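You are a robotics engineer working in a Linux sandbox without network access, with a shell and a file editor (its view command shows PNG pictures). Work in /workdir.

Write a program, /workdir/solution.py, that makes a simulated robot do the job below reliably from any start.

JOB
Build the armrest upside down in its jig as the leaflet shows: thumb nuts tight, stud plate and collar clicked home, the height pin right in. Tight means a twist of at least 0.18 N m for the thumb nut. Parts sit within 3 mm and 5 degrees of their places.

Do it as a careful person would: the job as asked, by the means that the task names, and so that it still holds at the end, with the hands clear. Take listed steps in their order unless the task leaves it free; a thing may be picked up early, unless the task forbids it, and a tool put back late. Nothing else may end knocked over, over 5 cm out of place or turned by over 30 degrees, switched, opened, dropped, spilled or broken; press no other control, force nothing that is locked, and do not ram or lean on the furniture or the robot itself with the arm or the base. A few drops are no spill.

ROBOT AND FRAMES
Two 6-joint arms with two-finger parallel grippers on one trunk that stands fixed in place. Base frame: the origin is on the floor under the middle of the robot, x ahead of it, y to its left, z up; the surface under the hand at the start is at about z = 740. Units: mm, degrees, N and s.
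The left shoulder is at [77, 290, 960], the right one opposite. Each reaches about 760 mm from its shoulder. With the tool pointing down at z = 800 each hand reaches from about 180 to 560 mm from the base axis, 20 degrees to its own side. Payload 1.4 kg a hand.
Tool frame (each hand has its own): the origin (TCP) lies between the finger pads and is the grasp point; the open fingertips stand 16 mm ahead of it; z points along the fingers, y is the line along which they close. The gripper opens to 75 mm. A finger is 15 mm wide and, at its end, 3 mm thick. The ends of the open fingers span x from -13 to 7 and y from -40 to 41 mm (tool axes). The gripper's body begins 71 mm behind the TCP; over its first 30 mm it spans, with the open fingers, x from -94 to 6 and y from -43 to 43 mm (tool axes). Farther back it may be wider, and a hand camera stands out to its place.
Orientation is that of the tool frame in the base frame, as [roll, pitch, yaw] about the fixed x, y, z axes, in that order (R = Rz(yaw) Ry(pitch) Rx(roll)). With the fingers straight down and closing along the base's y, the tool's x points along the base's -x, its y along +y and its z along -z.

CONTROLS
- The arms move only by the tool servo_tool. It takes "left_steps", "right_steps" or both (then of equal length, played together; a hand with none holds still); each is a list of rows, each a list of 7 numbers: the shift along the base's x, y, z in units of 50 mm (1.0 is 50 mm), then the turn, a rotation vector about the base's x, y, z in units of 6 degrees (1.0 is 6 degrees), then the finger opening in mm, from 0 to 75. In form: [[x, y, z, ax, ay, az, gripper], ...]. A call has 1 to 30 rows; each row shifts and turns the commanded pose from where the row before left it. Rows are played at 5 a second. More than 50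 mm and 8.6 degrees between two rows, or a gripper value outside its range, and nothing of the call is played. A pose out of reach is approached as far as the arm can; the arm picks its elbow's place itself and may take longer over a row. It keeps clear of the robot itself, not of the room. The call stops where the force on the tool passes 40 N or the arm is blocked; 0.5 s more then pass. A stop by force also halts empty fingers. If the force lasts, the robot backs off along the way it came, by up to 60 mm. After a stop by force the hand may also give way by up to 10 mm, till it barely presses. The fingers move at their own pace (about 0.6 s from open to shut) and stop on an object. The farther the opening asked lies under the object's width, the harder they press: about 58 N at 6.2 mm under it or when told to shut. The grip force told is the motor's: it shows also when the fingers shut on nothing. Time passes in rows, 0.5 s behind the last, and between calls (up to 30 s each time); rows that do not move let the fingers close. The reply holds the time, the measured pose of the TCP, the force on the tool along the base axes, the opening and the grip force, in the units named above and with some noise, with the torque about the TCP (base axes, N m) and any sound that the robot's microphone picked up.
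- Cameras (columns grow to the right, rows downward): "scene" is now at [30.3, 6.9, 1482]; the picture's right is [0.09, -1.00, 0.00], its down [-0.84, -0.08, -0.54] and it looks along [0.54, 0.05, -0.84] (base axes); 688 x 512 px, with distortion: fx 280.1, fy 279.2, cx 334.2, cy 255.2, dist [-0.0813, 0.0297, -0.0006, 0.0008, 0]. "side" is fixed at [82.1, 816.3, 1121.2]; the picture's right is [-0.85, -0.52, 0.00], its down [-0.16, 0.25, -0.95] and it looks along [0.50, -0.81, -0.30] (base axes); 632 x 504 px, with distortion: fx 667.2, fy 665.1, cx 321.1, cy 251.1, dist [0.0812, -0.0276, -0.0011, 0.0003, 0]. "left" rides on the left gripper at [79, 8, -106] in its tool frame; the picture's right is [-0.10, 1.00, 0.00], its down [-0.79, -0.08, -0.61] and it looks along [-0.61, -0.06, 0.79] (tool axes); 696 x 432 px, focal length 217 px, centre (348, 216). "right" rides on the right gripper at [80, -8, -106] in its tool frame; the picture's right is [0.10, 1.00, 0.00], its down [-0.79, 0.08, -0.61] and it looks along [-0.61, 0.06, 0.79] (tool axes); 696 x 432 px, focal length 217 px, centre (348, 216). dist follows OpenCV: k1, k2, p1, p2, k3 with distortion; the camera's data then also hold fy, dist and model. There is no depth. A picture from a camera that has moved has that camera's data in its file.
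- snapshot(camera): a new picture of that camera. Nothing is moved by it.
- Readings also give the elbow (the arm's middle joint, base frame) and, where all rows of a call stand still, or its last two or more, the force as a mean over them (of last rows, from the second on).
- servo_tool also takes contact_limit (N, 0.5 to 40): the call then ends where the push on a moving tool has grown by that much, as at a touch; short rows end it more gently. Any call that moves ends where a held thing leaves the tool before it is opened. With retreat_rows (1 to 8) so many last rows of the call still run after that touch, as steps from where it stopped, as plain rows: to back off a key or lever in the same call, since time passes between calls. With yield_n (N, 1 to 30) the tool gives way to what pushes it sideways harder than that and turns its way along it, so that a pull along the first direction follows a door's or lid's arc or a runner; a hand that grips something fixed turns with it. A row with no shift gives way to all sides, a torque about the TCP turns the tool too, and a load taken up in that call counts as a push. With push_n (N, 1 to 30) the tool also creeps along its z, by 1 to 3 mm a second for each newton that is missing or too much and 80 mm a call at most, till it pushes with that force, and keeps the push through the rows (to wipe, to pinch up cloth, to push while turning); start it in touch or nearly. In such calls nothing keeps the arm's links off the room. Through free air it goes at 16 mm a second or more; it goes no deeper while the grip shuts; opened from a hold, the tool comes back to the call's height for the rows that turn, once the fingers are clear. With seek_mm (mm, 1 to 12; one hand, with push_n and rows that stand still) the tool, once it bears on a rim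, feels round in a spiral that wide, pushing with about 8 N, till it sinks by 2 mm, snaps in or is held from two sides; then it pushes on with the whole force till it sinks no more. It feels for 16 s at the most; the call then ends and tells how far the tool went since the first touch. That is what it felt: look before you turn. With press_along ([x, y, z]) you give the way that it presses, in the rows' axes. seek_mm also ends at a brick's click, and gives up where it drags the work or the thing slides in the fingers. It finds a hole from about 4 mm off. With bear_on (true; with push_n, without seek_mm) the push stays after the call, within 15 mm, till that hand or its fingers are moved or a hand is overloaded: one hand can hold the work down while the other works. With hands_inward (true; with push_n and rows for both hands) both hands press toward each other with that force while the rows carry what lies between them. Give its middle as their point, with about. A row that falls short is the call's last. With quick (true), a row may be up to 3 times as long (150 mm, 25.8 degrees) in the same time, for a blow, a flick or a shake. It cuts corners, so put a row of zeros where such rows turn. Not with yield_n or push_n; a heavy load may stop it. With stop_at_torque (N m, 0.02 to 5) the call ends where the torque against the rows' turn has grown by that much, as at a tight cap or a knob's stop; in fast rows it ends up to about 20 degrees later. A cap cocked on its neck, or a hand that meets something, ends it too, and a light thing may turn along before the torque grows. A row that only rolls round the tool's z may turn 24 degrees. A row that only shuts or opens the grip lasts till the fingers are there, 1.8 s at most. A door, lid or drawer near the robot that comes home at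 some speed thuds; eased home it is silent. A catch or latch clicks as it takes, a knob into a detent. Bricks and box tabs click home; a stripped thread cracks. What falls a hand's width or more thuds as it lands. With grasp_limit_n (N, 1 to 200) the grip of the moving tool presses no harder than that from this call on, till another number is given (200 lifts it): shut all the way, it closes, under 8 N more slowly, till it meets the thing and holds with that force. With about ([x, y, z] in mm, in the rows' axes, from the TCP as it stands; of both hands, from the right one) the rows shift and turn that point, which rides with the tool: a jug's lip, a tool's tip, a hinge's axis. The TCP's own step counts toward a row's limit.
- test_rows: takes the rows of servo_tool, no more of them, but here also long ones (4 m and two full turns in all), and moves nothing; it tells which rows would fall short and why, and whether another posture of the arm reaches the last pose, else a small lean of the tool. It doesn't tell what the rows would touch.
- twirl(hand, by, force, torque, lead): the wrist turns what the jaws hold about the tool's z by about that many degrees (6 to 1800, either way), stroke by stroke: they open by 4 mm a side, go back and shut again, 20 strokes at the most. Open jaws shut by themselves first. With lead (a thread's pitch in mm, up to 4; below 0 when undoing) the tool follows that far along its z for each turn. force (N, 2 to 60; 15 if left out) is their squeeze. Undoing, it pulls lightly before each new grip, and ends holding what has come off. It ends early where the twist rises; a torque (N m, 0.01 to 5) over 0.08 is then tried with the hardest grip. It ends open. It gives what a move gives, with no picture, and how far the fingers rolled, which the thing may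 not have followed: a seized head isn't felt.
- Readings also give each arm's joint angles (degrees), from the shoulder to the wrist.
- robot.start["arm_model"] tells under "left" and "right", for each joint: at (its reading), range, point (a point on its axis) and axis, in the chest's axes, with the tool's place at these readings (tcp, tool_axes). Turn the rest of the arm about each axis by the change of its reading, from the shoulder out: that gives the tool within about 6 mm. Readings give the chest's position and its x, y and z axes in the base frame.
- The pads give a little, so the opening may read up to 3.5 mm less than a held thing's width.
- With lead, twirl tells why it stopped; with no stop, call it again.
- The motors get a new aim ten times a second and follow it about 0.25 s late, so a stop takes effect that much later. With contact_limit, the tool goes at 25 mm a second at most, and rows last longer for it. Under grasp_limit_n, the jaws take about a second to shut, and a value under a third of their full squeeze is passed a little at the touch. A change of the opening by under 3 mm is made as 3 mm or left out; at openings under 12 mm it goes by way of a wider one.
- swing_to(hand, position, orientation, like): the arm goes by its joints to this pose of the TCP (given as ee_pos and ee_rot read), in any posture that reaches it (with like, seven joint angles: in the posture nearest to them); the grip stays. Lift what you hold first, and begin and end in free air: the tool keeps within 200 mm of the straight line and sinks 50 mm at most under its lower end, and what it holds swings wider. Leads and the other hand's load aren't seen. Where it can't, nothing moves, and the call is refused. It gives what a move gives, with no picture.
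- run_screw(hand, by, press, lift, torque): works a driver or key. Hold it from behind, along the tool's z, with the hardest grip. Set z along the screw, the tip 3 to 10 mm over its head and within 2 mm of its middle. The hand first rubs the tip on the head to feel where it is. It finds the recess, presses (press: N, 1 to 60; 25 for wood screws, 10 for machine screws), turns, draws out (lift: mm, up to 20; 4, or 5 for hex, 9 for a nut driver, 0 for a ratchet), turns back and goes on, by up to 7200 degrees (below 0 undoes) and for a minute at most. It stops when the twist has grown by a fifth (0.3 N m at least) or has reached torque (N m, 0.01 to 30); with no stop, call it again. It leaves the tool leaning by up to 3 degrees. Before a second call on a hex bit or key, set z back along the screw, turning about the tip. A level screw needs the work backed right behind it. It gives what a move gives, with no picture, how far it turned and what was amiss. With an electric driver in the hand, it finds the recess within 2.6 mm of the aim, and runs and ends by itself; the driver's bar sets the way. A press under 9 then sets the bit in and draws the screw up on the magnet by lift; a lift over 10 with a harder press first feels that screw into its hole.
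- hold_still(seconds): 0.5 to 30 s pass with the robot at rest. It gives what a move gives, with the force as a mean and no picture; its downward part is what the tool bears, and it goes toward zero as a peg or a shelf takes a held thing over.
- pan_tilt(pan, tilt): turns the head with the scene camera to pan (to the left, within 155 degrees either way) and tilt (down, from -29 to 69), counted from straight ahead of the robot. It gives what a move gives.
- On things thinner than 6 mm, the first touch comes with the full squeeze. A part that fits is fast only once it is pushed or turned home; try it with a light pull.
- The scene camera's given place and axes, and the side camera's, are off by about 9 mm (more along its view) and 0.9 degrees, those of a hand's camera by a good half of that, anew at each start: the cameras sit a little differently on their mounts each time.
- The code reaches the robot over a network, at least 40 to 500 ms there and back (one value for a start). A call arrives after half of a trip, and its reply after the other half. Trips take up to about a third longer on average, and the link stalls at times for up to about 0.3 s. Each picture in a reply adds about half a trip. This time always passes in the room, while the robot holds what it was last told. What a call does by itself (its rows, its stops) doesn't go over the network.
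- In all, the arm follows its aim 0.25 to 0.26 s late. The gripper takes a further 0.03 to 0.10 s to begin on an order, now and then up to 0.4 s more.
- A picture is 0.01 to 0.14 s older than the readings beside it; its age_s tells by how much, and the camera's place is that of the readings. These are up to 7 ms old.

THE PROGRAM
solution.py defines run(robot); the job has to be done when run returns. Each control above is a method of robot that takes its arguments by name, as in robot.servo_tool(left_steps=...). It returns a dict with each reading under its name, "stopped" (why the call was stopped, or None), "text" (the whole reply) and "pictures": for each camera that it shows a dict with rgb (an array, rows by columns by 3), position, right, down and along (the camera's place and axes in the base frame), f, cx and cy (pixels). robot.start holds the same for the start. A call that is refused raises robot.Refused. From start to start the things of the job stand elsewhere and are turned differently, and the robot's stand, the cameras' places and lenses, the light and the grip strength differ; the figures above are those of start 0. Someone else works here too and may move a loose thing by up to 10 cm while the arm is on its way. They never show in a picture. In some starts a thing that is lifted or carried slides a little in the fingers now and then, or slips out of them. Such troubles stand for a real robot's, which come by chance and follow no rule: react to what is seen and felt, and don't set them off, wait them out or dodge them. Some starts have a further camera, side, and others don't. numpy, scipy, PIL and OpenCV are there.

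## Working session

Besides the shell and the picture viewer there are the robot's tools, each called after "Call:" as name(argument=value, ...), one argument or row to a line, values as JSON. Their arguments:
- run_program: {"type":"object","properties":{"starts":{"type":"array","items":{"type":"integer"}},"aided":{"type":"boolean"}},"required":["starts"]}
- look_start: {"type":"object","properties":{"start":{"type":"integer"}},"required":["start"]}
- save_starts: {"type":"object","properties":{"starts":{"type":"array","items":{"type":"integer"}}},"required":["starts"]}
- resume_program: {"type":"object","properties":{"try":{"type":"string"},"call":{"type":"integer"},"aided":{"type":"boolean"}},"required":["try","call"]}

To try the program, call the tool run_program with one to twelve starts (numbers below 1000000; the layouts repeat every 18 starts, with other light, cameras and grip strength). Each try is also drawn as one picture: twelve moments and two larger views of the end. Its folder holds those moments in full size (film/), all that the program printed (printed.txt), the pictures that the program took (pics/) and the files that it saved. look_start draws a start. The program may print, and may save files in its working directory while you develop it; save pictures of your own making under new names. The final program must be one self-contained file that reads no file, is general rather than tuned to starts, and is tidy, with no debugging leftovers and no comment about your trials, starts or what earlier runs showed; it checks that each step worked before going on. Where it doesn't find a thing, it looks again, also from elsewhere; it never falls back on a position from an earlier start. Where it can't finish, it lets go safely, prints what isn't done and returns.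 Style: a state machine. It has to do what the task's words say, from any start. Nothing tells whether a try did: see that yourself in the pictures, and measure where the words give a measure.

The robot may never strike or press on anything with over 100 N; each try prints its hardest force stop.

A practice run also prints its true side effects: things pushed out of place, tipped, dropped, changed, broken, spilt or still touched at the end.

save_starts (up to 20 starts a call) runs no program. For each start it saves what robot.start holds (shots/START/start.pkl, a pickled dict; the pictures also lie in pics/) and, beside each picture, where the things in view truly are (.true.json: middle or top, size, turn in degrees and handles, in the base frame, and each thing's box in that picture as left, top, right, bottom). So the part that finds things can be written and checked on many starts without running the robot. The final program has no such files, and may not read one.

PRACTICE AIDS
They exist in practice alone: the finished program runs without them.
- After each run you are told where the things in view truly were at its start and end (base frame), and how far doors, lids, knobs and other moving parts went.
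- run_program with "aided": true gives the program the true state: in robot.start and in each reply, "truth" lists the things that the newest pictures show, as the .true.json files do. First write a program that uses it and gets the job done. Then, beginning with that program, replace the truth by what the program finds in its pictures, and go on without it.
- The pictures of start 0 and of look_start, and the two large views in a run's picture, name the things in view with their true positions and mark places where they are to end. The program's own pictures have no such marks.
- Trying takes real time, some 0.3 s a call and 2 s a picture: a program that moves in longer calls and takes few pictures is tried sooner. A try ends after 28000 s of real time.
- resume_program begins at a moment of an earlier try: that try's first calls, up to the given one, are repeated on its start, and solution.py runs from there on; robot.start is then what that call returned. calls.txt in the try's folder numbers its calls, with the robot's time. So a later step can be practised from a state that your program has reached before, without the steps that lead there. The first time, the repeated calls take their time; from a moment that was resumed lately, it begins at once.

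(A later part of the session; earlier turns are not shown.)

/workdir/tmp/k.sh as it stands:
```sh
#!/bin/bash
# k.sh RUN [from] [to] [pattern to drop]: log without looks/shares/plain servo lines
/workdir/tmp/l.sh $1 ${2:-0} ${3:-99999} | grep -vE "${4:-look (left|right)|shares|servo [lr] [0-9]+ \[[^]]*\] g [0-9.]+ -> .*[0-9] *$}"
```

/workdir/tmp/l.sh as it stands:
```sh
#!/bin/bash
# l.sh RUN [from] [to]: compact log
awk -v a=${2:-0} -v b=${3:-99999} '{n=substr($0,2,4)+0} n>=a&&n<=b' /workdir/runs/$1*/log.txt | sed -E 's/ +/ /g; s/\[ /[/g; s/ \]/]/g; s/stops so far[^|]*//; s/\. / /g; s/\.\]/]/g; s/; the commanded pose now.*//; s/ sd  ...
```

```bash
cd /workdir && cat src/70_plan.py src/20_models.py
```

```text
# ---------------------------------------------------------------- ways to take a part and to put it

PAD_POINTS = np.array([point for point in grid(np.arange(-21, 6, 2.0), 0, np.arange(-6, 15.1, 1.5))
                       if FINGER_ROOM.height(point[None] + 1.5 * Y)[0] < -0.7])


def skin(shape, tools, reaches):
    """How far to either side the shape extends in front of each point of the finger pads."""
    sides = np.full((2, len(tools), len(PAD_POINTS)), -np.inf)
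    for first in range(0, len(tools), 500):
        some = slice(first, first + 500)
        origins, reach = carry(tools[some], PAD_POINTS).astype(np.float32), reaches[some, None]
        for solid in shape.solids:
            planes = solid.planes.astype(np.float32)
            slope = tools[some, None, :3, 1].astype(np.float32) @ planes[:, :3].T
            cut = -(origins @ planes[:, :3].T + planes[:, 3]) / np.where(np.abs(slope) < 1e-6, 1e-6, slope)
            enter = np.maximum(np.where(slope <= -1e-6, cut, -np.inf).max(2), -reach)
            leave = np.minimum(np.where(slope > -1e-6, cut, np.inf).min(2), reach)
            sides[:, some] = np.where(enter < leave, np.maximum(sides[:, some], [leave, -enter]), sides[:, some])
    return sides


class Grasps:
    """Poses of the tool, in a part's own frame, in which the fingers pinch it well."""

    known = {}

    def __init__(self, poses, widths, costs, skews):
        self.poses, self.widths, self.costs, self.skews = map(np.asarray, (poses, widths, costs, skews))

    @staticmethod
    def trials(kind):
        """Tool poses square to the faces that can be pinched, and the widths there."""
        tools = [frame(np.concatenate([turn_onto(Y, sign * axis) @ rot(Y, np.arange(0, 360, 10)) for sign in (1, -1)]),
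                       anchors[:, None]).reshape(-1, 4, 4) for axis, _, anchors in kind.pinches]
        return np.concatenate(tools), np.repeat([width for _, width, _ in kind.pinches], [len(some) for some in tools])

    @classmethod
    def square(cls, kind):
        if kind not in cls.known:
            tools, widths = cls.trials(kind)
            grasps = cls.rated(kind, tools @ shift(z=5 - TIP), widths, 0 * widths)
            cls.known[kind] = grasps.only(np.isfinite(grasps.costs))
        return cls.known[kind]

    @classmethod
    def askew(cls, part, arm):
        """Grasps that meet the faces at an angle, bred for a part that lies at the end of the arm's reach."""
        squares, widths = cls.trials(part.kind)
        bodies, scatter = arm.world.obstacles([part]), np.array([4, 0, 4, 28, 5, 28])
        bases = arm.dice.choice(np.flatnonzero((part.pose @ squares)[:, 2, 2] < -0.2), 40000)
        twists = arm.dice.uniform(-1, 1, (len(bases), 6)) * scatter
        twists[:, 3::2] *= arm.dice.uniform(0, 1.5, (len(bases), 1)).clip(0, 1)
        poses = part.pose @ squares[bases] @ from_twist(twists) @ shift(z=5 - TIP)
        tips = poses[:, 2, :3] @ FINGER_ROOM.corners[:4].T + poses[:, 2, 3:] - np.abs(poses[:, 2, 1:2]) * widths[bases, None] / 2
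        some = np.flatnonzero((tips.min(1) > ground_under(part.middle)) & np.isfinite(strain(arm, poses, False)[0]))[:2000]
        bases, twists = bases[some], twists[some]
        for step in (0.3, 0.2, 0.12, 0.08, 0):
            tools = squares[bases] @ from_twist(twists) @ shift(z=5 - TIP)
            grasps = cls.rated(part.kind, tools, widths[bases], np.hypot(twists[:, 3], twists[:, 5]))
            some = np.flatnonzero(np.isfinite(grasps.costs))
            grasps = grasps.only(some)
            if not step or not len(some):
                return grasps
            poses = part.pose @ grasps.poses
            reach, room = arm.reaches(poses)[1], hand_room(arm, poses, grasps.widths, bodies)
            costs = (grasps.costs + 25 / np.maximum(reach, 5) + 0.5 * np.maximum(5 - reach, 0)
                     + cramped(np.maximum(room, 1)) + 3 * np.maximum(1 - room, 0))
            best = some[grasps.varied(costs, 30)]
            parents = np.r_[best, best[(len(best) * arm.dice.uniform(0, 1, 500) ** 2).astype(int)]]
            bases, twists = bases[parents], twists[parents]
            twists[len(best):] += step * arm.dice.normal(size=(500, 6)) * [15, 0, 8, 20, 25, 20]

    @classmethod
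    def rated(cls, kind, tools, widths, skews):
        """Centres the tools; their costs grow as the pads meet less of the part or its weight twists them more."""
        sides = skin(kind.shape, tools, widths / 2 + 6 + skews / 4)
        half = np.maximum(sides.max(2), 0)
        touch = sides > half[..., None] - 1.4
        count = np.maximum(touch.sum(2), 1)
        middles = touch @ PAD_POINTS / count[..., None]
        lever = np.sum(touch * np.linalg.norm(PAD_POINTS - middles[:, :, None], axis=3), 2) / count
        lever = np.maximum(lever.mean(0), 0.1)
        depth = TIP - np.where(touch, PAD_POINTS[:, 2], TIP).min(2).max(0)
        tools = tools @ frame(place=np.outer(half[0] - half[1], Y) / 2)
        offset = np.abs(carry(inv(tools), [kind.balance])[:, 0] - middles.mean(0))
        twisting = np.hypot(offset[:, 0], offset[:, 2]) / lever + offset[:, 1] / (lever + 0.35 * widths)
        costs = 14 / count.min(0) + 4 / np.maximum(depth - 2.5, 0.1) + (skews / 13) ** 2 + 0.08 * kind.weight * twisting
        good = (count.min(0) >= 5) & (costs < 12) & (np.linalg.norm(middles[0] - middles[1], axis=1) < 0.6 * widths)
        widths = np.where(skews > 0, 2 * np.ceil(half.sum(0) / 2), widths)
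        good &= (widths < 69) & (skews < 28)
        for gap in np.unique(widths[good]):
            some = np.flatnonzero(good & (widths == gap))
            good[some] = Probe.of_hand("left", gap + 4).clearance(tools[some], [Body(kind.shape, [])], 3) > 0.6
        return cls(tools, widths, np.where(good, costs, np.inf), skews)

    def only(self, some):
        return Grasps(self.poses[some], self.widths[some], self.costs[some], self.skews[some])

    def varied(self, costs, most):
        """Numbers of the cheapest grasp from each of several directions."""
        order = np.argsort(costs)[:np.isfinite(costs).sum()]
        return order[thinned(self.poses[order, :3, 1:3].reshape(-1, 6), 0.22)[:most]] if len(order) else order


def strain(arm, tools, exact=True):
    """A cost for tool poses that grows near the limits of the arm; infinite beyond them."""
    joints, room = arm.reaches(tools) if exact else solve_joints(arm.side, arm.roughly(tools))
    room = room if exact else room - 2
    cost = 5 / np.maximum(room, 1) + (angle_between(tools[..., :3, 2], -Z) / 65) ** 2 + (joints[..., 4] / 75) ** 2
    return np.where((room > 3.5) & (joints[..., 2] < 155), cost, np.inf), joints


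def cramped(room):
    return np.where(room > 0.8, 3 / np.maximum(room, 0.8) - 3 / 8, np.inf)


def hand_room(arm, tools, widths, bodies):
    """How far the hand keeps from some bodies at each pose when it is opened a little wider than a part."""
    room = np.zeros(len(tools))
    for width in np.unique(widths):
        room[widths == width] = Probe.of_hand(arm.side, min(width + 7, 75)).clearance(tools[widths == width], bodies, 8)
    return room


def holding(arm, poses, grasps, bodies):
    """The cost of holding a part at each of some poses by each of some grasps."""
    tools = poses[:, None] @ grasps.poses
    costs = np.full(tools.shape[:2], np.inf)
    pose, grasp = np.nonzero(tools[..., 2, 2] < 0.2)
    cost, joints = strain(arm, tools[pose, grasp])
    pose, grasp, joints, cost = (values[np.isfinite(cost)] for values in (pose, grasp, joints, cost))
    room = np.minimum(hand_room(arm, tools[pose, grasp], grasps.widths[grasp], bodies), arm.link_room(joints, 8, alone=True))
    costs[pose, grasp] = cost + cramped(room)
    return costs


ASIDE = Body(Shape([box((-60, 60), (-135, 135), (0, 60)), box((20, 60), (-385, -315), (0, 60))], step=100), [])


class Places:
    """Free places on the bench where a part can be laid down in order to take it anew."""

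    def __init__(self, world, part, keep_off=()):
        kind, self.part = part.kind, part
        spots = grid(np.arange(-250, 131, 15), np.arange(-420, 381, 15), 0)
        spots[:, 2] = [ground_under(spot) for spot in spots]
        reach = kind.shape.radius + 8
        around = spots[:, None] + np.c_[np.vstack([circle(reach, sides=16), circle(reach / 2, sides=8)]), np.zeros(24)]
        level = np.all((BENCH.height(around * [1, 1, 0] + 4 * Z, 1) < 0) == (spots[:, 2:] > 0), 1)
        room = np.min([body.shape.height(carry(inv(body.pose), spots + height * Z), reach + 70)
                       for body in [world.leaflet, world.rests, ASIDE] + [other.body for other in world.lying([part])] + list(keep_off)
                       for height in (4, 30)], 0) - reach
        chosen = []
        for k in np.argsort(-room + 0.05 * np.abs(spots[:, 0] + 150)):
            if level[k] and room[k] > 8 and len(chosen) < 7 and all(np.linalg.norm(spots[k] - spot) > 90 for spot in chosen):
                chosen.append(spots[k])
        downs = np.vstack([kind.rests, kind.rests * np.array([-1, -1, 1])][:1 + (len(kind.symmetries) > 1)])
        self.rests = frame(np.array([turn_onto(down, -Z) for down in downs[thinned(downs, 0.01)]]))
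        self.rests[:, :3, 3] = -(self.rests[:, :3, :3] @ kind.shape.centre)
        self.rests[:, 2, 3] = -lowest(kind.shape, self.rests[:, :3, :3])
        self.stands = frame(rot(Z, np.arange(0, 360, 20)), np.reshape(chosen, (-1, 1, 3))).reshape(-1, 4, 4)
        self.leaning = [self.leans(rest) for rest in self.rests]

    def leans(self, rest):
        """Poses on an edge from which the part tips back onto this rest, and their costs."""
        kind = self.part.kind
        poses, costs = [rest], [0.0]
        for axis in (X, -X, Y, -Y):
            angles = np.arange(0, 71, 5.0)
            leaned = frame(rot(axis, angles)) @ rest
            leaned[:, 2, 3] = -lowest(kind.shape, leaned[:, :3, :3])
            rise = carry(leaned, [kind.balance])[:, 0, 2] - carry(rest, [kind.balance])[0, 2]
            for k in range(2, len(angles) - 3):
                if np.diff(rise[:k + 4]).min() > 0 and rise[k] < 13:
                    poses.append(leaned[k])
                    costs.append(0.5 + angles[k] / 20 + rise[k] / 6)
        return np.array(poses), np.array(costs)

    def costs(self, arm, grasps, lean):
        """For each rest, stand and grasp the cost of holding the part there, and its pose on each rest."""
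        costs = np.full((len(self.rests), len(self.stands), len(grasps.poses)), np.inf)
        chosen = np.zeros((len(self.rests), len(grasps.poses), 4, 4))
        for k, (poses, extra) in enumerate(self.leaning):
            tools = poses[:None if lean else 1, None] @ grasps.poses
            rooms = np.zeros(tools.shape[:2])
            for width in np.unique(grasps.widths):
                some, outline = grasps.widths == width, hand_corners(arm.side, min(width + 7, 75))
                rooms[:, some] = (tools[:, some, 2, :3] @ outline.T).min(2) + tools[:, some, 2, 3]
            cost = cramped(np.minimum(rooms, 8)) + extra[:len(tools), None] + (angle_between(tools[..., :3, 2], -Z) / 50) ** 2
            best, cost = cost.argmin(0), cost.min(0)
            chosen[k], some = poses[best], np.flatnonzero(np.isfinite(cost))
            costs[k][:, some] = cost[some] + strain(arm, self.stands[:, None] @ tools[best[some], some], exact=False)[0]
        return costs, chosen


Pick = namedtuple("Pick", "plan cost arm grasp tool")


class Plan:
    """The cheapest way to bring one part to its seat, or only out of the way, by as many grasps as it takes."""

    EXTRA_LEG = 4.0

    def __init__(self, world, arms, part, seat=None, keep_off=()):
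        self.world, self.arms, self.part, self.seat, self.keep_off = world, arms, part, seat, keep_off
        self.places = self.values = None

    def seating(self, arm, grasps):
        """For each way of letting go at the seat and each grasp the cost, and the part's poses for these ways."""
        if not self.seat:
            return np.full((1, len(grasps.poses)), np.inf), None
        poses, extra = self.seat.releases()
        costs = holding(arm, poses, grasps, self.world.obstacles([self.part])) + extra[:, None]
        pose, grasp = np.nonzero(np.isfinite(costs))
        ahead = np.tile(self.seat.ahead(), (len(self.seat.shorts), 1, 1))
        costs[pose, grasp] += strain(arm, ahead[pose] @ grasps.poses[grasp])[0] / 2
        return costs, poses

    def weigh_places(self):
        """Works out what it would still cost to finish from each place."""
        self.places = Places(self.world, self.part, self.keep_off)
        self.values = np.zeros((len(self.places.rests), len(self.places.stands)))
        if not self.seat or not self.values.size:
            return
        every, tables = Grasps.square(self.part.kind), []
        for arm in self.arms:
            seating = self.seating(arm, every)[0].min(0)
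            some = np.union1d(every.varied(seating + every.costs, 70), every.varied(every.costs, 110)[::1 + len(every.poses) // 900])
            grasps = every.only(some)
            tables.append((self.places.costs(arm, grasps, False)[0] + grasps.costs, self.places.costs(arm, grasps, True)[0], seating[some]))
        self.values += np.inf
        for _ in range(2):
            self.values = np.min([(lift + np.minimum(seating, self.EXTRA_LEG + 2 + (drop + self.values[..., None]).min((0, 1)))).min(2)
                                  for lift, drop, seating in tables], 0)

    def laying(self, arm, grasps):
        """For each grasp the cost of going on by way of the table."""
        if self.places is None:
            self.weigh_places()
        costs, poses = self.places.costs(arm, grasps, True)
        return self.EXTRA_LEG + costs + self.values[..., None], poses

    def picks(self):
        """Ways to take the part where it lies, the best first."""
        kind, found = self.part.kind, []
        for askew in (False, True):
            if askew and min([np.inf] + [pick.cost for pick in found]) < (6 if kind in (PAD, PLATE, STRIP) else 30):
                break
            twins, offers = self.part.pose @ kind.symmetries[:None if kind.round and not askew else 1], []
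            for arm in self.arms:
                every = Grasps.askew(self.part, arm) if askew else Grasps.square(kind)
                lifting = holding(arm, twins, every, self.world.obstacles([self.part])) + every.costs
                twin, grasp = np.nonzero(np.isfinite(lifting))
                lifting[twin, grasp] += strain(arm, along(Z, 25, twins[twin] @ every.poses[grasp]))[0] / 2
                some = np.flatnonzero(np.isfinite(lifting.min(0)))
                grasps, lifting = every.only(some), lifting[:, some]
                offers.append((arm, grasps, lifting, self.seating(arm, grasps)[0].min(0)))
            direct = min((lifting.min(0) + onward).min(initial=np.inf) for _, _, lifting, onward in offers)
            for arm, grasps, lifting, onward in offers:
                some = grasps.varied(lifting.min(0), 100)
                if len(some) and direct > lifting.min() + self.EXTRA_LEG + 4:
                    onward[some] = np.minimum(onward[some], self.laying(arm, grasps.only(some))[0].min((0, 1), initial=np.inf))
                total = lifting + onward
                for k in grasps.varied(total.min(0), 12):
                    twin = total[:, k].argmin()
                    found.append(Pick(self, total[twin, k], arm, grasps.only([k]), twins[twin] @ grasps.poses[k]))
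        return sorted(found, key=lambda pick: pick.cost)
# ---------------------------------------------------------------- the bench
# The bench frame has its origin on the table under the middle of the jig's nest, x to the back, z up.

TABLE_HEIGHT = 740.0
BOARD, JIG = 8.0, 11.8
BOARDS = [((-59.7, 43.2), (-134.8, 134.8), JIG), ((-120, 150), (165, 385), BOARD), ((-120, 150), (-405, -165), BOARD)]
STUD = 66.0


def nest_block(inner, half):
    outline = ((inner, JIG), (inner, 22.6), (inner + 2.7, 28), (inner + 12, 28), (inner + 12, JIG))
    return np.array([(u, v, z) for v in (-half, half) for u, z in outline])


def bench_shape():
    solids = [box(xs, ys, (0, top), "wood") for xs, ys, top in BOARDS]
    screws = [rim((x, y, top + 0.2), Z, 4.1) for xs, ys, top in BOARDS
              for x in np.add(xs, (8.8, -8.8)) for y in np.add(ys, (8.8, -8.8))]
    for sign in (1, -1):
        solids += [Solid(nest_block(29.8, 12) * [sign, 1, 1] + [0, y, 0], "wood") for y in (72, -72)]
        solids.append(Solid(nest_block(110.7, 14)[:, [1, 0, 2]] * [1, sign, 1], "wood"))
    solids += [wall.moved(shift(40.2, -350)) for wall in sleeve((40, 70), (13.1, 39.2), BOARD, 42, "wood")]
    solids += [prism(circle(2.7, -95, y, 16), BOARD, 12.8, "metal") for y in (-375, -315, -255, -195)]
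    return Shape(solids, screws)


def rests_shape():
    """The bars under the glide strip and the forks under the pin."""
    solids = [box((79, 123), (y - 3, y + 3), (BOARD, 16), "wood") for y in (230, 320)]
    solids += [box((x - 2, x + 2), (-283, -267), (BOARD, 26), "wood") for x in (84, 104)]
    solids += [box((x - 2, x + 2), (y - 1.8, y + 1.8), (26, 32), "wood") for x in (84, 104) for y in (-281.2, -268.8)]
    return Shape(solids + [box((64, 74), (-279, -271), (BOARD, 18), "wood")])


BENCH, RESTS = bench_shape(), rests_shape()
LEAFLET = Shape([Solid([(x, y, z) for y in (-210, 210) for x, z in ((0, 0), (153, 265), (193, 0))], "paper")], step=6)
ROOM = Shape([box((-2000, 2000), (-2000, 2000), (-200, 0)),
              box((-2000, 2000), (-2000, -535), (0, 2000)),
              box((410, 2000), (-2000, 2000), (0, 2000)),
              box((-140, 410), (445, 2000), (0, 110)),
              box((150, 410), (445, 2000), (0, 280))], step=2000)
STAND = Shape([box((-75, 157), (-410, 410), (868, 895)), prism(circle(55), 895, 1560)]
              + [prism(circle(55, 60, y), 895, 960) for y in (300, -300)], step=8)

# ---------------------------------------------------------------- the gripper

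TIP = 16.0
# z, straight edge, back edge, inner face, outer face and outer face at the back edge of the finger on +y
FINGER_PROFILE = [(13.6, 6.2, -5.5, -0.3, 2.2, 2.9), (8.6, 5.9, -10.4, -0.2, 3.8, 3.6), (-4.4, 5.9, -22.0, 0.1, 5.4, 5.4),
                  (-22.4, 6.0, -37.9, 1.2, 11.3, 10.4), (-38.4, 6.0, -52.7, 2.3, 18.4, 18.4),
                  (-46.4, 6.1, -65.4, 2.8, 21.5, 20.8), (-52.4, 6.0, -92.1, 3.9, 24.4, 11.0),
                  (-60.4, 8.0, -91.7, 4.0, 23.0, 16.8)]


def finger_shape(sign, profile):
    cuts = [[(front, sign * inner, z), (front, sign * outer, z), (back, sign * outer_back, z), (back, sign * inner, z)]
            for z, front, back, inner, outer, outer_back in profile]
    return Shape([Solid(a + b) for a, b in zip(cuts, cuts[1:])])


FINGERS = {sign: finger_shape(sign, FINGER_PROFILE) for sign in (1, -1)}
FINGER_ROOM = finger_shape(1, [(TIP, 7, -6, 0, 3, 3), (8.6, 7, -11, 0, 4, 4), (-4.4, 7, -22.5, 0, 6, 6), FINGER_PROFILE[3],
                               (-46.4, 7, -64, 2.8, 22, 22), (-53, 7, -94, 4, 25, 14), (-69, 10, -94, 4, 25, 20)])
PALM = [box((-96, 12), (-45, 45), (-91, -59)), box((-96, -68), (-18, 18), (-116, -91)),
        prism(circle(31, -44, sides=12), -200, -91)]
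PALM_SHAPE = Shape(PALM, step=8)
BODY_ROOM = {side: Shape(PALM + [Solid([(x, y + sign * dy, z + dz) for x, dy, dz in ((-16, 0, 0), (80, 8, 10))
                                        for y in (-7, 7) for z in (-131, -117)]),
                                 box((68, 109), (sign * 8 - 16, sign * 8 + 16), (-134, -93))], step=5)
             for side, sign in SIDES.items()}


def hand_points(side, gap):
    finger = FINGER_ROOM.cloud + [0, gap / 2, 0]
    finger = np.vstack([finger[finger[:, 2] > -10], finger[finger[:, 2] <= -10][::3]])
    return np.vstack([finger, finger * [1, -1, 1], BODY_ROOM[side].cloud[::2], FINGER_ROOM.corners[:4] + [0, gap / 2, 0],
                      (FINGER_ROOM.corners[:4] + [0, gap / 2, 0]) * [1, -1, 1], BODY_ROOM[side].corners])


def hand_corners(side, gap):
    finger = FINGER_ROOM.corners + [0, gap / 2, 0]
    return np.vstack([finger, finger * [1, -1, 1], BODY_ROOM[side].corners])


def hand_height(side, gap, points, limit):
    """How far points (tool frame) lie from the gripper."""
    folded = np.stack([points[..., 0], np.abs(points[..., 1]) - gap / 2, points[..., 2]], -1)
    return np.minimum(FINGER_ROOM.height(folded, limit), BODY_ROOM[side].height(points, limit))


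# ---------------------------------------------------------------- the parts
# Each part's frame has z up as it sits in the armrest, with the origin at its foot.

def pad_shape():
    outline = rounded(220.8, 58.4, 17.8)
    return Shape([prism(outline, 0, 20, "black")] + round_sleeve(outline, (180.5, 40), 20, 25.1, "black"))


def plate_shape():
    studs = [loft((circle(3, x, 0, 16), 15.5), (circle(3, x, 0, 16), 46.5), (circle(2, x, 0, 16), 48), material="metal")
             for x in (STUD, -STUD)]
    return Shape([soft_block(178.6, 38, 15.8, 1.9, "blue")] + studs)


def strip_shape():
    holes = [rim((x, 0, z), Z * sign, 3.7) for x in (STUD, -STUD) for z, sign in ((0, -1), (8, 1))]
    return Shape([prism(rounded(170, 36, 5.2), 0, 8, "white")], holes)


def column_shape():
    solids = [prism(rounded(170.2, 36, 8), 0, 5.8, "black")] + sleeve((55.7, 29.3), (48.4, 22.3), 5.8, 96, "black")
    solids += sleeve((57.6, 31.6), (55.7, 29.3), 86.5, 87.7, "black")
    solids += [Solid([(sign * x, y, z) for y in (-2.1, 2.1) for x, z in ((27.8, 5.8), (44, 5.8), (27.8, 30))], "black")
               for sign in (1, -1)]
    holes = [rim((x, 0, 5.8), Z, 3.4) for x in (STUD, -STUD)] + [rim((0, sign * 14.65, 42), Y * sign, 4.3) for sign in (1, -1)]
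    return Shape(solids, holes)


def spacer_shape():
    return Shape([prism(circle(11), 0, 8, "metal")], [rim((0, 0, z), Z * sign, 3.3) for z, sign in ((0, -1), (8, 1))])


def nut_shape():
    return Shape([prism(circle(6.9), 0, 11.9, "yellow"), prism(circle(13.1), 11.9, 24, "yellow")], [rim((0, 0, 0), -Z, 3.3)])


def liner_shape():
    solids = []
    for length, side, heights in ((23.1, 10.5, (0, 30.6)), (28, 15, (30.6, 40))):
        solids += [box((19.4, length), (-side, side), heights, "white")]
        solids += [box((0, 19.4), (sign * 6.55, sign * side), heights, "white") for sign in (1, -1)]
    return Shape(solids)


def collar_shape():
    outline = rounded(64, 38, 2.6, 2)
    return Shape(round_sleeve(outline, (41.5, 15.4), 18.3, 22, "grey") + round_sleeve(outline, (56.8, 30.8), 0, 18.3, "grey"))


def bracket_shape():
    def oblong(a, b):
        return np.array([(x, y) for x in (-a, a) for y in (-b, b)])
    solids = [loft((oblong(17.6, 4.5), 0), (oblong(19, 5.9), 4.4), (oblong(19, 5.9), 126.9), material="metal"),
              prism(rounded(38, 91, 3.7, 3) + [0, 39.6], 126.9, 135, "metal")]
    holes = [rim((0, sign * 5.9, z), Y * sign, 4.6) for sign in (1, -1) for z in (18, 36)]
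    holes += [rim((0, y, z), Z * sign, 3.3) for y in (40, 68) for z, sign in ((135, 1), (126.9, -1))]
    return Shape(solids, holes)


def pin_shape():
    shaft = loft((circle(2.6, sides=16), 0), (circle(4, sides=16), 2), (circle(4, sides=16), 34), material="metal")
    return Shape([prism(circle(11.8), 34, 48, "red"), shaft])


def grid(xs, ys, zs):
    return np.array([(x, y, z) for x in np.ravel(xs) for y in np.ravel(ys) for z in np.ravel(zs)], float)


def lowest(shape, turns):
    """How far below its origin the shape reaches when turned."""
    return (turns[..., 2, :] @ shape.corners.T).min(-1)


def ground_under(place):
    """The height of the board or the table at a place."""
    return sum(top for xs, ys, top in BOARDS if xs[0] < place[0] < xs[1] and ys[0] < place[1] < ys[1])


class Kind:
    """A sort of part: its shape, where it can be pinched, and how it can lie on a table."""

    def __init__(self, name, shape, turns, weight, balance, pinches, rests, presses):
        self.name, self.shape = name, shape
        self.round = turns > 2
        self.symmetries = frame(rot(Z, np.arange(turns) * 360 / turns))
        self.weight, self.balance = weight, np.array(balance, float)
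        self.pinches = pinches  # closing axis, width and the points that may lie just inside the fingertips
        self.presses = presses  # points on which a fingertip may push it home
        self.rests = [unit(down) for down in rests]
        self.material = max(shape.solids, key=lambda solid: np.prod(solid.half)).material

    def twin(self, pose, like):
        """Of the poses that look the same, the one nearest to another."""
        relative = np.swapaxes(pose[..., :3, :3], -1, -2) @ like[..., :3, :3]
        angle = np.degrees(np.arctan2(relative[..., 1, 0] - relative[..., 0, 1], relative[..., 0, 0] + relative[..., 1, 1]))
        step = 360 / len(self.symmetries)
        return pose @ frame(rot(Z, angle if self.round else step * np.rint(angle / step)))

    def differences(self, poses, pose):
        """How far the part's corners lie from those at another pose."""
        corners = self.shape.centre + self.shape.half * grid(*3 * [(-0.8, 0.8)])
        return np.linalg.norm(carry(self.twin(poses, pose), corners) - carry(pose, corners), axis=-1).max(-1)

    def face_up(self, poses):
        """The same poses, with a part whose two faces are alike taken as right way up."""
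        over = (poses[:, 2, 2] < 0) & (self in (SPACER, STRIP))
        return np.where(over[:, None, None], poses @ turned_about(self.shape.centre, rot(X, 180)), poses)

    def downs(self):
        """All directions in the part's own axes that may point down when it lies."""
        downs = np.vstack([self.symmetries[:, :3, :3] @ down for down in self.rests])
        return downs[thinned(downs, 0.01)]

    def levelled(self, pose):
        """The pose in which the part lies on the board or the table, on its nearest rest."""
        downs = self.downs() @ pose[:3, :3].T
        middle = carry(pose, [self.balance])[0]
        level = turned_about(middle, turn_onto(downs[downs[:, 2].argmin()], -Z)) @ pose
        level[2, 3] = ground_under(middle) - lowest(self.shape, level[:3, :3])
        if self is STRIP and RESTS.height(carry(level, self.shape.cloud)).min() < -1:
            level[2, 3] += BOARD
        return level

    def settled(self, pose, cov):
        """A measured pose with its covariance, made level if it is nearly so."""
        level = self.levelled(pose)
        if self.differences(level, pose) < 1.2 + self.shape.radius / 80:
            return level, upright_spread(level, 1, 0.1, 0.1, 1)
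        return pose, cov

    def tipped(self, pose, down):
        """The pose after falling from an edge onto the rest whose own direction down is given."""
        corners = carry(pose, self.shape.corners)
        pivot = corners[corners[:, 2] < corners[:, 2].min() + 1].mean(0)
        return self.levelled(turned_about(pivot, turn_onto(pose[:3, :3] @ down, -Z)) @ pose)


PAD = Kind("arm pad", pad_shape(), 2, 2.0, (0, 0, 12),
           [(Y, 58, grid(np.arange(-80, 81, 16), 0, (9, 12, 16))), (X, 20, grid((-100, 100), (-6, 0, 6), (25, 26, 27, 28)))],
           [-Z, Z, Y], grid((-10, 0, 10), 0, 20))
PLATE = Kind("stud plate", plate_shape(), 2, 1.2, (0, 0, 9),
             [(Y, 38, grid(np.arange(-45, 46, 15), 0, (8, 11, 13, 14.5, 16))),
              (Z, 16, grid((-30, -15, 0, 15, 30), (-12, -4, 4, 12), 8))], [-Z, Y, (0, 0.74, 0.67)],
             grid((-10, 0, 10), 0, 16))
STRIP = Kind("glide strip", strip_shape(), 2, 0.5, (0, 0, 4),
             [(Y, 36, grid(np.arange(-48, 49, 12), 0, (4, 6, 7.5, 9, 10.5)))], [-Z, Y], grid((-10, 0, 10), 0, 8))
COLUMN = Kind("arm column", column_shape(), 2, 1.3, (0, 0, 32),
              [(Y, 29.3, grid((-12, 0, 12), 0, (45, 60, 75))), (X, 55.4, grid(0, 0, (45, 60, 75)))], [-Z, Y],
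              grid((-52, 52), (-9, 9), 6))
SPACER = Kind("spacer", spacer_shape(), 24, 0.1, (0, 0, 4),
              [(Y, 22, grid(0, 0, (4, 6, 7, 8, 9, 10)))], [-Z, X], grid((-6, 6), (-6, 6), 8))
NUT = Kind("thumb nut", nut_shape(), 24, 0.1, (0, 0, 15),
           [(Y, 26, grid(0, 0, (15, 18, 21)))], [-Z, Z, (0.89, 0, -0.46), X], grid(0, 0, 24))
LINER = Kind("slide liner", liner_shape(), 1, 0.2, (13.5, 0, 25),
             [(Y, 30, grid((9, 14, 19, 23), 0, (33, 35.5, 38))), (Y, 21, grid((9, 15), 0, (8, 16))),
              (X, 28, grid(14, (-8, 0, 8), (33, 35.5, 38)))], [-Z, Z, -X, X, Y, -Y], grid(22.5, 0, 40))
COLLAR = Kind("column collar", collar_shape(), 2, 0.3, (0, 0, 13),
              [(Y, 38, grid((-14, 0, 14), 0, (9, 12, 15))), (X, 64, grid(0, (-6, 0, 6), (9, 12, 15))),
               (Z, 22, grid((-14, 0, 14), (-12, 12), 11))], [-Z, Z, Y, X], grid(0, (-12, 12), 22))
BRACKET = Kind("seat bracket", bracket_shape(), 1, 3.0, (0, 13, 85),
               [(X, 38, np.vstack([grid(0, (-3, 0, 3), (70, 85, 100, 112, 120, 128)), grid(0, (8, 18, 30), (128, 131, 134))])),
                (Y, 11.8, grid((-10, 0, 10), 0, (60, 75, 90))), (Z, 8.1, grid((-10, 0, 10), (30, 42, 54), 130.95))],
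               [X, -X, (0, 0.85, -0.52), -Y, Z], grid(0, 2, 135))
PIN = Kind("height pin", pin_shape(), 24, 0.2, (0, 0, 34),
           [(Y, 23.4, grid(0, 0, (39, 41.5, 44)))], [(0.97, 0, -0.23), X, Z], grid(0, 0, 48))
KINDS = [PAD, PLATE, STRIP, COLUMN, SPACER, SPACER, NUT, NUT, LINER, LINER, COLLAR, BRACKET, PIN]
```

```bash
cd /workdir && tmp/k.sh 021_start13 | tail -75 | cut -c1-230; ls runs/021_start13/cp | tail -12; cat dev/devrun.py
```

```text
[286 443 98] steer [-0.57 0.49 0.6 -0.15 -0.05 -0.11]
[289 445 98] steer [0.95 -0.2 0.76 -0.05 0.13 -0.25]
[292 448 98] steer [-0.89 0.38 -0.92 -0.22 -0.15 0.13]
[295 450 99] steer [2.49 -0.78 0.91 0.06 0.25 -0]
[296 454 99] servo r 10 [0 0 0 0 0 0] g 0.0 {'push_n': 4} -> [504.1 69 842.1] F [-0.7 0.8 7.7] T [0.29 -0.04 0.02] gap 25.1 53.0 
[297 454 99] lack [-0.12 -0.86 5.55 -0.56 0.06 -0] [([413.0, -315.0, 760.0], -90.0, 0), ([508.0, 66.0, 828.0], -82.0, 0)]
[297 454 99] stroke 165.0 150.0
[298 455 99] servo r 2 [0.75 1.75 0.5 0.11 0.1 -14.94] g 0.0 {'push_n': 4, 'stop_at_torque': 0.15} -> [504.6 70.1 841.4] F [-5 -4.9 2.7] T [0.23 -0.05 0.07] gap 25.1 53.1 
[298 455 99] turned (None, np.float64(14.62375379645767))
[299 455 99] lack [-0.43 -0.74 5.48 -0.5 0.18 -0] [([413.0, -315.0, 760.0], -90.0, 0), ([508.0, 66.0, 828.0], -96.0, 0)]
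[300 458 99] servo r 5 [0 0 0 0 0 0] g 0.0 {'push_n': 1} -> [505 69.9 842.6] F [-3.8 -4 -0.1] T [0.18 -0.11 0.01] gap 25.1 53.2 
[304 461 100] steer [0.95 -0.02 1.27 0 -0.12 -0.01]
[307 464 100] steer [-1.96 1.22 -0.86 -0.35 -0.16 0.12]
[307 464 100] truth [([413.0, -315.0, 760.0], -90.0, 0), ([508.0, 66.0, 828.0], -96.0, 0)]
[309 466 100] servo r 2 [0.62 1.8 0.51 0.1 0.09 -14.91] g 0.0 {'push_n': 4, 'stop_at_torque': 0.15} -> [504.1 70 841.3] F [-4.2 -5.4 2.9] T [0.14 -0.01 0.04] gap 24.9 53.0 
[309 466 100] turned (None, np.float64(14.83148118528356))
[310 466 100] SLIP 1.0186756213136465
[310 466 100] lack [0.25 0.01 5.51 -0.45 0.05 -0] [([413.0, -315.0, 760.0], -90.0, 0), ([508.0, 66.0, 828.0], -111.0, 0)]
[311 469 100] servo r 5 [0 0 0 0 0 0] g 0.0 {'push_n': 1} -> [504.2 70.1 841.4] F [-3.3 -3.9 2.8] T [0.17 0 0] gap 24.9 52.9 
[315 472 101] steer [-0.68 0.26 0.99 -0.01 -0.12 0.19]
[318 474 101] steer [0.67 -1.64 0.29 0.11 0.01 -0.04]
[318 474 101] truth [([413.0, -315.0, 760.0], -90.0, 0), ([507.0, 66.0, 828.0], -111.0, 0)]
[320 478 101] servo r 2 [0.66 1.5 0.44 0.07 0.09 -14.92] g 0.0 {'push_n': 4, 'stop_at_torque': 0.15} -> [503.3 70.5 842.5] F [0.9 2 7.8] T [-0.02 0.21 0.04] gap 24.4 52.8 
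[320 478 101] turned (None, np.float64(14.467776431634924))
[321 478 101] SLIP 1.746147610398334
[321 478 101] lack [-0.24 -0.19 5.52 -0.83 -0 -0] [([413.0, -315.0, 760.0], -90.0, 0), ([507.0, 66.0, 828.0], -125.0, 0)]
[322 480 101] servo r 5 [0 0 0 0 0 0] g 0.0 {'push_n': 1} -> [503.6 70.1 842.8] F [-2.5 -2.2 1.6] T [0.04 0.06 0] gap 24.4 53.4 
[327 484 102] steer [1.79 -0.57 1.27 -0.08 0.09 -0.07]
[329 486 102] steer [1.2 -0.46 0.8 -0.11 0.04 -0.04]
[329 486 102] truth [([413.0, -315.0, 760.0], -90.0, 0), ([507.0, 66.0, 828.0], -125.0, 0)]
[331 489 102] servo r 2 [0.61 1.68 0.11 0.06 0.09 -14.92] g 0.0 {'push_n': 4, 'stop_at_torque': 0.15} -> [503.9 70.3 841.3] F [-3 -3.2 2.6] T [0.02 -0.05 0.03] gap 25.3 52.9 
[331 489 102] turned (None, np.float64(14.516196994999202))
[332 489 103] SLIP 2.193226767058377
[332 489 103] lack [-0.32 -0.47 5.4 -0.51 0.06 -0] [([413.0, -315.0, 760.0], -90.0, 0), ([508.0, 66.0, 828.0], -140.0, 0)]
[333 491 103] servo r 5 [0 0 0 0 0 0] g 0.0 {'push_n': 1} -> [503.7 70.6 841] F [-5.1 -4.3 2.8] T [0.17 0 0] gap 25.3 52.6 
[337 494 103] steer [0.22 -0.47 0.48 -0.2 0.04 0.06]
[337 494 103] truth [([413.0, -315.0, 760.0], -90.0, 0), ([507.0, 66.0, 828.0], -140.0, 0)]
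[339 497 103] servo r 2 [0.64 1.78 0.4 0.09 0.09 -14.92] g 0.0 {'push_n': 4, 'stop_at_torque': 0.15} -> [502.3 71.7 841.7] F [-2.1 -3.5 0.8] T [0.19 0.07 -0.01] gap 24.4 53.4 
[339 497 103] turned (None, np.float64(14.564245064901192))
[340 497 103] lack [0.01 -0.17 5.49 -0.9 0.08 -0] [([413.0, -315.0, 760.0], -90.0, 0), ([507.0, 66.0, 828.0], -154.0, 0)]
[341 500 103] servo r 5 [0 0 0 0 0 0] g 0.0 {'push_n': 1} -> [502.4 71.6 841.5] F [-4.8 -5.5 0.1] T [0.11 -0.06 -0.06] gap 24.6 53.1 
[346 504 104] steer [0.94 -0.96 0.6 0.12 0.29 -0.17]
[348 505 104] steer [1.05 -1.06 0.81 0.18 0.32 -0.17]
[348 505 104] truth [([413.0, -315.0, 760.0], -90.0, 0), ([507.0, 66.0, 828.0], -154.0, 0)]
[350 508 104] servo r 2 [0.54 1.74 -0.01 0.07 0.13 -14.89] g 0.0 {'push_n': 4, 'stop_at_torque': 0.15} -> [503.3 70 839.3] F [-4.3 -3.9 2.2] T [0.02 0.09 0.04] gap 25.1 52.4 
[350 508 104] turned (None, np.float64(14.833234010980975))
[351 508 104] SLIP 2.1702684423048115
[351 508 104] lack [-0.28 -0.56 5.23 -0.76 0.06 -0] [([413.0, -315.0, 760.0], -90.0, 0), ([507.0, 66.0, 828.0], -168.0, 0)]
[352 511 104] servo r 5 [0 0 0 0 0 0] g 0.0 {'push_n': 1} -> [503.3 70.3 839.5] F [-4.2 -3.3 2.2] T [0.1 0 0.05] gap 25.1 53.2 
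[357 515 105] steer [-0.97 0.37 0.05 -0.19 -0.16 0.21]
[360 518 105] steer [1.97 -1.5 0.51 0.17 0.37 -0.25]
[360 518 105] truth [([413.0, -315.0, 760.0], -90.0, 0), ([507.0, 66.0, 828.0], -168.0, 0)]
[362 520 105] servo r 2 [0.64 1.7 0.5 0.08 0.1 -14.91] g 0.0 {'push_n': 4, 'stop_at_torque': 0.15} -> [501.5 71.1 839.2] F [-4.1 -5.6 3.6] T [0.03 0.11 0.03] gap 25.2 52.6 
[362 520 105] turned (None, np.float64(14.372558924625919))
[363 520 105] lack [-0.3 0.28 5.15 -0.64 0.22 -0] [([413.0, -315.0, 760.0], -90.0, 0), ([507.0, 66.0, 828.0], 177.0, 0)]
[364 523 105] servo r 5 [0 0 0 0 0 0] g 0.0 {'push_n': 1} -> [501.7 71.2 839.5] F [-4.2 -4.3 1.5] T [0.09 0.03 0.04] gap 25.2 52.6 
[369 527 106] steer [0.58 0.21 0.59 -0.21 -0.14 0.02]
[369 527 106] truth [([413.0, -315.0, 760.0], -90.0, 0), ([507.0, 66.0, 828.0], 177.0, 0)]
[371 530 106] servo r 2 [0.62 1.74 0.33 0.05 0.11 -14.91] g 0.0 {'push_n': 4, 'stop_at_torque': 0.15} -> [504 70.1 840.8] F [-3.4 -5.1 0.9] T [-0.15 0.13 0.03] gap 24.4 52.8 
[371 530 106] turned (None, np.float64(14.557131771505736))
[372 530 106] SLIP 1.6960697736099
[372 530 106] lack [-0.01 -1.38 5.25 -1.16 -0.16 0] [([413.0, -315.0, 760.0], -90.0, 0), ([508.0, 66.0, 828.0], 163.0, 0)]
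[373 533 106] servo r 5 [0 0 0 0 0 0] g 0.0 {'push_n': 1} -> [504.2 70 841.1] F [1.4 2.5 3.9] T [-0.07 0.13 0.07] gap 24.4 53.3 
[378 537 107] steer [1.68 -1.21 0.41 -0.33 0.24 -0.17]
[380 538 107] steer [-0.53 0.44 -0.94 -0.49 -0.15 -0.12]
[380 538 107] truth [([413.0, -315.0, 760.0], -90.0, 0), ([508.0, 66.0, 828.0], 163.0, 0)]
[382 541 107] servo r 2 [0.8 1.54 0.6 0.06 0.08 -14.92] g 0.0 {'push_n': 4, 'stop_at_torque': 0.15} -> [503.4 71.4 842.9] F [-5.6 -6.2 2.4] T [0.09 0.04 0.07] gap 25.3 52.9 
[382 541 107] turned (None, np.float64(14.714677142792617))
[383 541 107] SLIP 3.366466791315537
[383 541 107] lack [0.19 -0.21 5.49 -0.86 -0.06 -0] [([413.0, -315.0, 760.0], -90.0, 0), ([508.0, 67.0, 828.0], 148.0, 0)]
[384 544 107] servo r 5 [0 0 0 0 0 0] g 0.0 {'push_n': 1} -> [503.4 71.5 843.1] F [-3.1 -3.6 2.9] T [0.07 0.05 0.02] gap 25.3 52.7 
[389 548 108] steer [2.37 -1.18 1.38 0.05 0.1 -0.15]
[392 550 108] steer [4.77 -2.57 2.23 0.25 0.35 -0.3]
[392 550 108] truth [([413.0, -315.0, 760.0], -90.0, 0), ([508.0, 67.0, 828.0], 148.0, 0)]
[393 552 108] == STATE end thumb nut
0212_insert.pkl
0224_confirm.pkl
0225_choose.pkl
0225_pick.pkl
0238_deliver.pkl
0240_insert.pkl
0258_confirm.pkl
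0261_choose.pkl
0261_pick.pkl
0277_deliver.pkl
0280_thread.pkl
0393_end.pkl
"""Development wrapper: runs the sources with logging hooks."""
import glob,sys,pickle,time,io,traceback,os
for _f in sorted(glob.glob('/workdir/src/*.py')):
    exec(compile(open(_f).read(),_f,'exec'))
np.set_printoptions(precision=2,suppress=True,linewidth=200)
_G=globals()
def _named():
    d={}
    for k,v in list(_G.items()):
        if isinstance(v,Kind): d['K:'+k]=v; d['S:'+k]=v.shape
        elif isinstance(v,Shape): d['G:'+k]=v
    for s in (1,-1): d[f'F:{s}']=FINGERS[s]
    for s in SIDES: d['B:'+s]=BODY_ROOM[s]
    return d
class _P(pickle.Pickler):
    def __init__(s,f): super().__init__(f); s.ids={id(v):k for k,v in _named().items()}
    def persistent_id(s,o):
        if isinstance(o,Tap): return 'robot'
        return s.ids.get(id(o))
class _U(pickle.Unpickler):
    robot=None
    def find_class(s,m,n):
        if n in _G and m in ('devrun','lib','__main__','builtins') and isinstance(_G[n],type): return _G[n]
        return super().find_class(m,n)
    def persistent_load(s,k): return s.robot if k=='robot' else _named()[k]
def dump(o,path):
    with open(path,'wb') as f: _P(f).dump(o)
def undump(path,robot=None):
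    with open(path,'rb') as f:
        u=_U(f); u.robot=robot; return u.load()
View.__getstate__=lambda s:{k:v for k,v in s.__dict__.items() if k in('chain','bodies','focal','middle','rgb','size','quality','n')}
def _setstate(s,d):
    s.__dict__.update(d); s.smooth=cv2.GaussianBlur(s.rgb.astype(np.float32),(0,0),0.6)
View.__setstate__=_setstate
LOG=None; T0=time.time(); TAP=None
def log(*a):
    if LOG: print(f'[{TAP.n:4d} {TAP.t:6.0f} {time.process_time():5.0f}]',*a,file=LOG,flush=True)
class Tap:
    def __init__(s,robot):
        s.raw=open('raw.txt','w'); s.r=robot; s.n=0; s.t=robot.start['time']; s.start=robot.start; s.Refused=robot.Refused; s.pics=0
    def __getattr__(s,k):
        f=getattr(s.r,k)
        def g(**kw):
            r=f(**kw); s.n+=1; print('#',s.n,k,{a:(np.round(b,3).tolist() if isinstance(b,list) else b) for a,b in kw.items()},'\n'+r['text'],file=s.raw,flush=True); s.t=r.get('time',s.t); s.last=r
            if k=='snapshot': s.pics+=1
            else:
                h='left' if 'left_steps' in kw else 'right' if 'right_steps' in kw else kw.get('hand')
                if h:
                    rows=np.array(kw.get(h+'_steps',[[0]*7]))
                    ex={a:b for a,b in kw.items() if not a.endswith('_steps') and a!='press_along'}
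                    txt=[l for l in r["text"].split("\n") if l and not any(l.startswith(p) for p in("time:","left_","right_","chest","head","left joints","right joints"))]
                    log('   ',k[:5],h[0],len(rows),rows[:,:6].sum(0)*[50,50,50,6,6,6],'g',rows[-1,6],ex or '','->',np.array(r[h+'_ee_pos']),'F',np.array(r[h+'_contact_force']),'T',np.array(r[h+'_torque']),'gap',r[h+'_finger_gap'],r[h+'_grip_force'],' | '.join(txt))
            return r
        return g
_look=Arm.look
def _logged_look(s,*a,**k):
    before=s.pose; v=_look(s,*a,**k)
    if v is None:
        log('LOOK',s.side,'FAILED'); return v
    v.n=TAP.n; tool=v.chain[0]
    log('look',s.side,'q%.2f'%v.quality,'miss',to_twist(inv(before)@tool.pose),'sd',np.sqrt(np.diag(tool.cov)))
    os.makedirs('views',exist_ok=True); dump(v,f'views/{TAP.n:04d}.pkl')
    return v
def true_of(name):
    return [(t['centre'],t['yaw'],t['tilt']) for t in TAP.last.get('truth',[]) if t['name']==name]
def begin(robot):
    global LOG,TAP
    LOG=open('log.txt','w'); TAP=Tap(robot); Arm.look=_logged_look
    return TAP
def checkpoint(job,state):
    os.makedirs('cp',exist_ok=True); name=state.__name__ if state else 'end'
    log('== STATE',name, job.seat.kind.name if getattr(job,'seat',None) else '')
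    dump((job,name),f'cp/{TAP.n:04d}_{name}.pkl')
def restore(robot,path):
    """continue from a checkpoint; call numbering goes on"""
    job,name=undump(glob.glob(path)[0],robot); robot.n=int(os.path.basename(glob.glob(path)[0])[:4])
    return job,(getattr(job,name) if name!='end' else None)
```

```bash
cd /workdir && tmp/k.sh 021_start12 | grep -n "STATE\|TROUBLE" | cut -c1-120 | head -70
```

```text
1:[15 16 1] == STATE search 
15:[55 112 46] == STATE choose 
16:[55 112 48] == STATE pick arm pad
20:[59 150 48] TROUBLE the arm pad is not where it was
21:[59 150 48] == STATE recover arm pad
22:[60 150 49] == STATE choose arm pad
23:[60 150 49] == STATE search arm pad
25:[72 183 55] == STATE choose arm pad
26:[72 183 55] == STATE pick arm pad
36:[89 201 57] == STATE deliver arm pad
38:[90 205 57] TROUBLE the arm pad has slipped out of the fingers
39:[90 205 57] == STATE recover arm pad
40:[91 205 57] == STATE choose arm pad
41:[91 205 57] == STATE search arm pad
43:[103 230 63] == STATE choose arm pad
44:[103 230 64] == STATE pick arm pad
54:[119 253 66] == STATE deliver arm pad
56:[121 258 66] == STATE insert arm pad
63:[134 276 67] == STATE confirm arm pad
65:[135 276 67] == STATE choose arm pad
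66:[135 276 70] == STATE pick stud plate
74:[148 296 72] == STATE deliver stud plate
77:[150 302 74] == STATE insert stud plate
98:[184 371 76] == STATE confirm stud plate
100:[185 371 76] == STATE choose stud plate
101:[185 371 77] == STATE pick glide strip
106:[190 380 78] TROUBLE the left hand was stopped: stopped in row 1 (left hand): the force on the tool passed its limit
107:[190 380 78] == STATE recover glide strip
108:[192 381 78] == STATE choose glide strip
109:[192 381 80] == STATE pick glide strip
119:[213 408 82] == STATE deliver glide strip
121:[216 418 83] == STATE insert glide strip
163:[281 546 88] == STATE confirm glide strip
166:[284 551 89] TROUBLE the glide strip is not where it was
167:[284 551 89] == STATE recover glide strip
168:[285 551 90] == STATE choose glide strip
169:[285 551 90] == STATE search glide strip
173:[383 786 134] == STATE choose glide strip
174:[383 786 135] == STATE pick glide strip
184:[400 814 136] == STATE deliver glide strip
186:[402 816 137] == STATE insert glide strip
196:[419 840 138] == STATE confirm glide strip
199:[422 845 139] == STATE choose glide strip
200:[422 845 140] == STATE pick arm column
208:[436 862 141] == STATE deliver arm column
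210:[438 866 142] == STATE insert arm column
221:[455 894 144] == STATE confirm arm column
223:[456 894 145] == STATE choose arm column
224:[456 894 161] == STATE pick spacer
236:[472 928 163] == STATE deliver spacer
238:[474 937 166] == STATE insert spacer
271:[531 1036 172] == STATE confirm spacer
274:[534 1040 174] TROUBLE the spacer is not where it was
275:[534 1040 174] == STATE recover spacer
276:[535 1040 174] == STATE choose spacer
277:[535 1040 174] == STATE search spacer
281:[620 1276 218] == STATE choose spacer
282:[620 1276 228] == STATE pick spacer
291:[639 1318 229] == STATE deliver spacer
293:[642 1325 230] == STATE insert spacer
329:[719 1460 237] TROUBLE the spacer does not find its seat
330:[719 1460 237] == STATE recover spacer
331:[721 1463 237] == STATE lay spacer
332:[721 1463 237] TROUBLE no place to lay the spacer down
333:[721 1463 237] == STATE recover spacer
334:[723 1466 237] == STATE lay spacer
335:[723 1466 237] TROUBLE no place to lay the spacer down
336:[723 1466 237] == STATE recover spacer
337:[725 1468 238] == STATE lay spacer
338:[725 1468 238] TROUBLE no place to lay the spacer down
```

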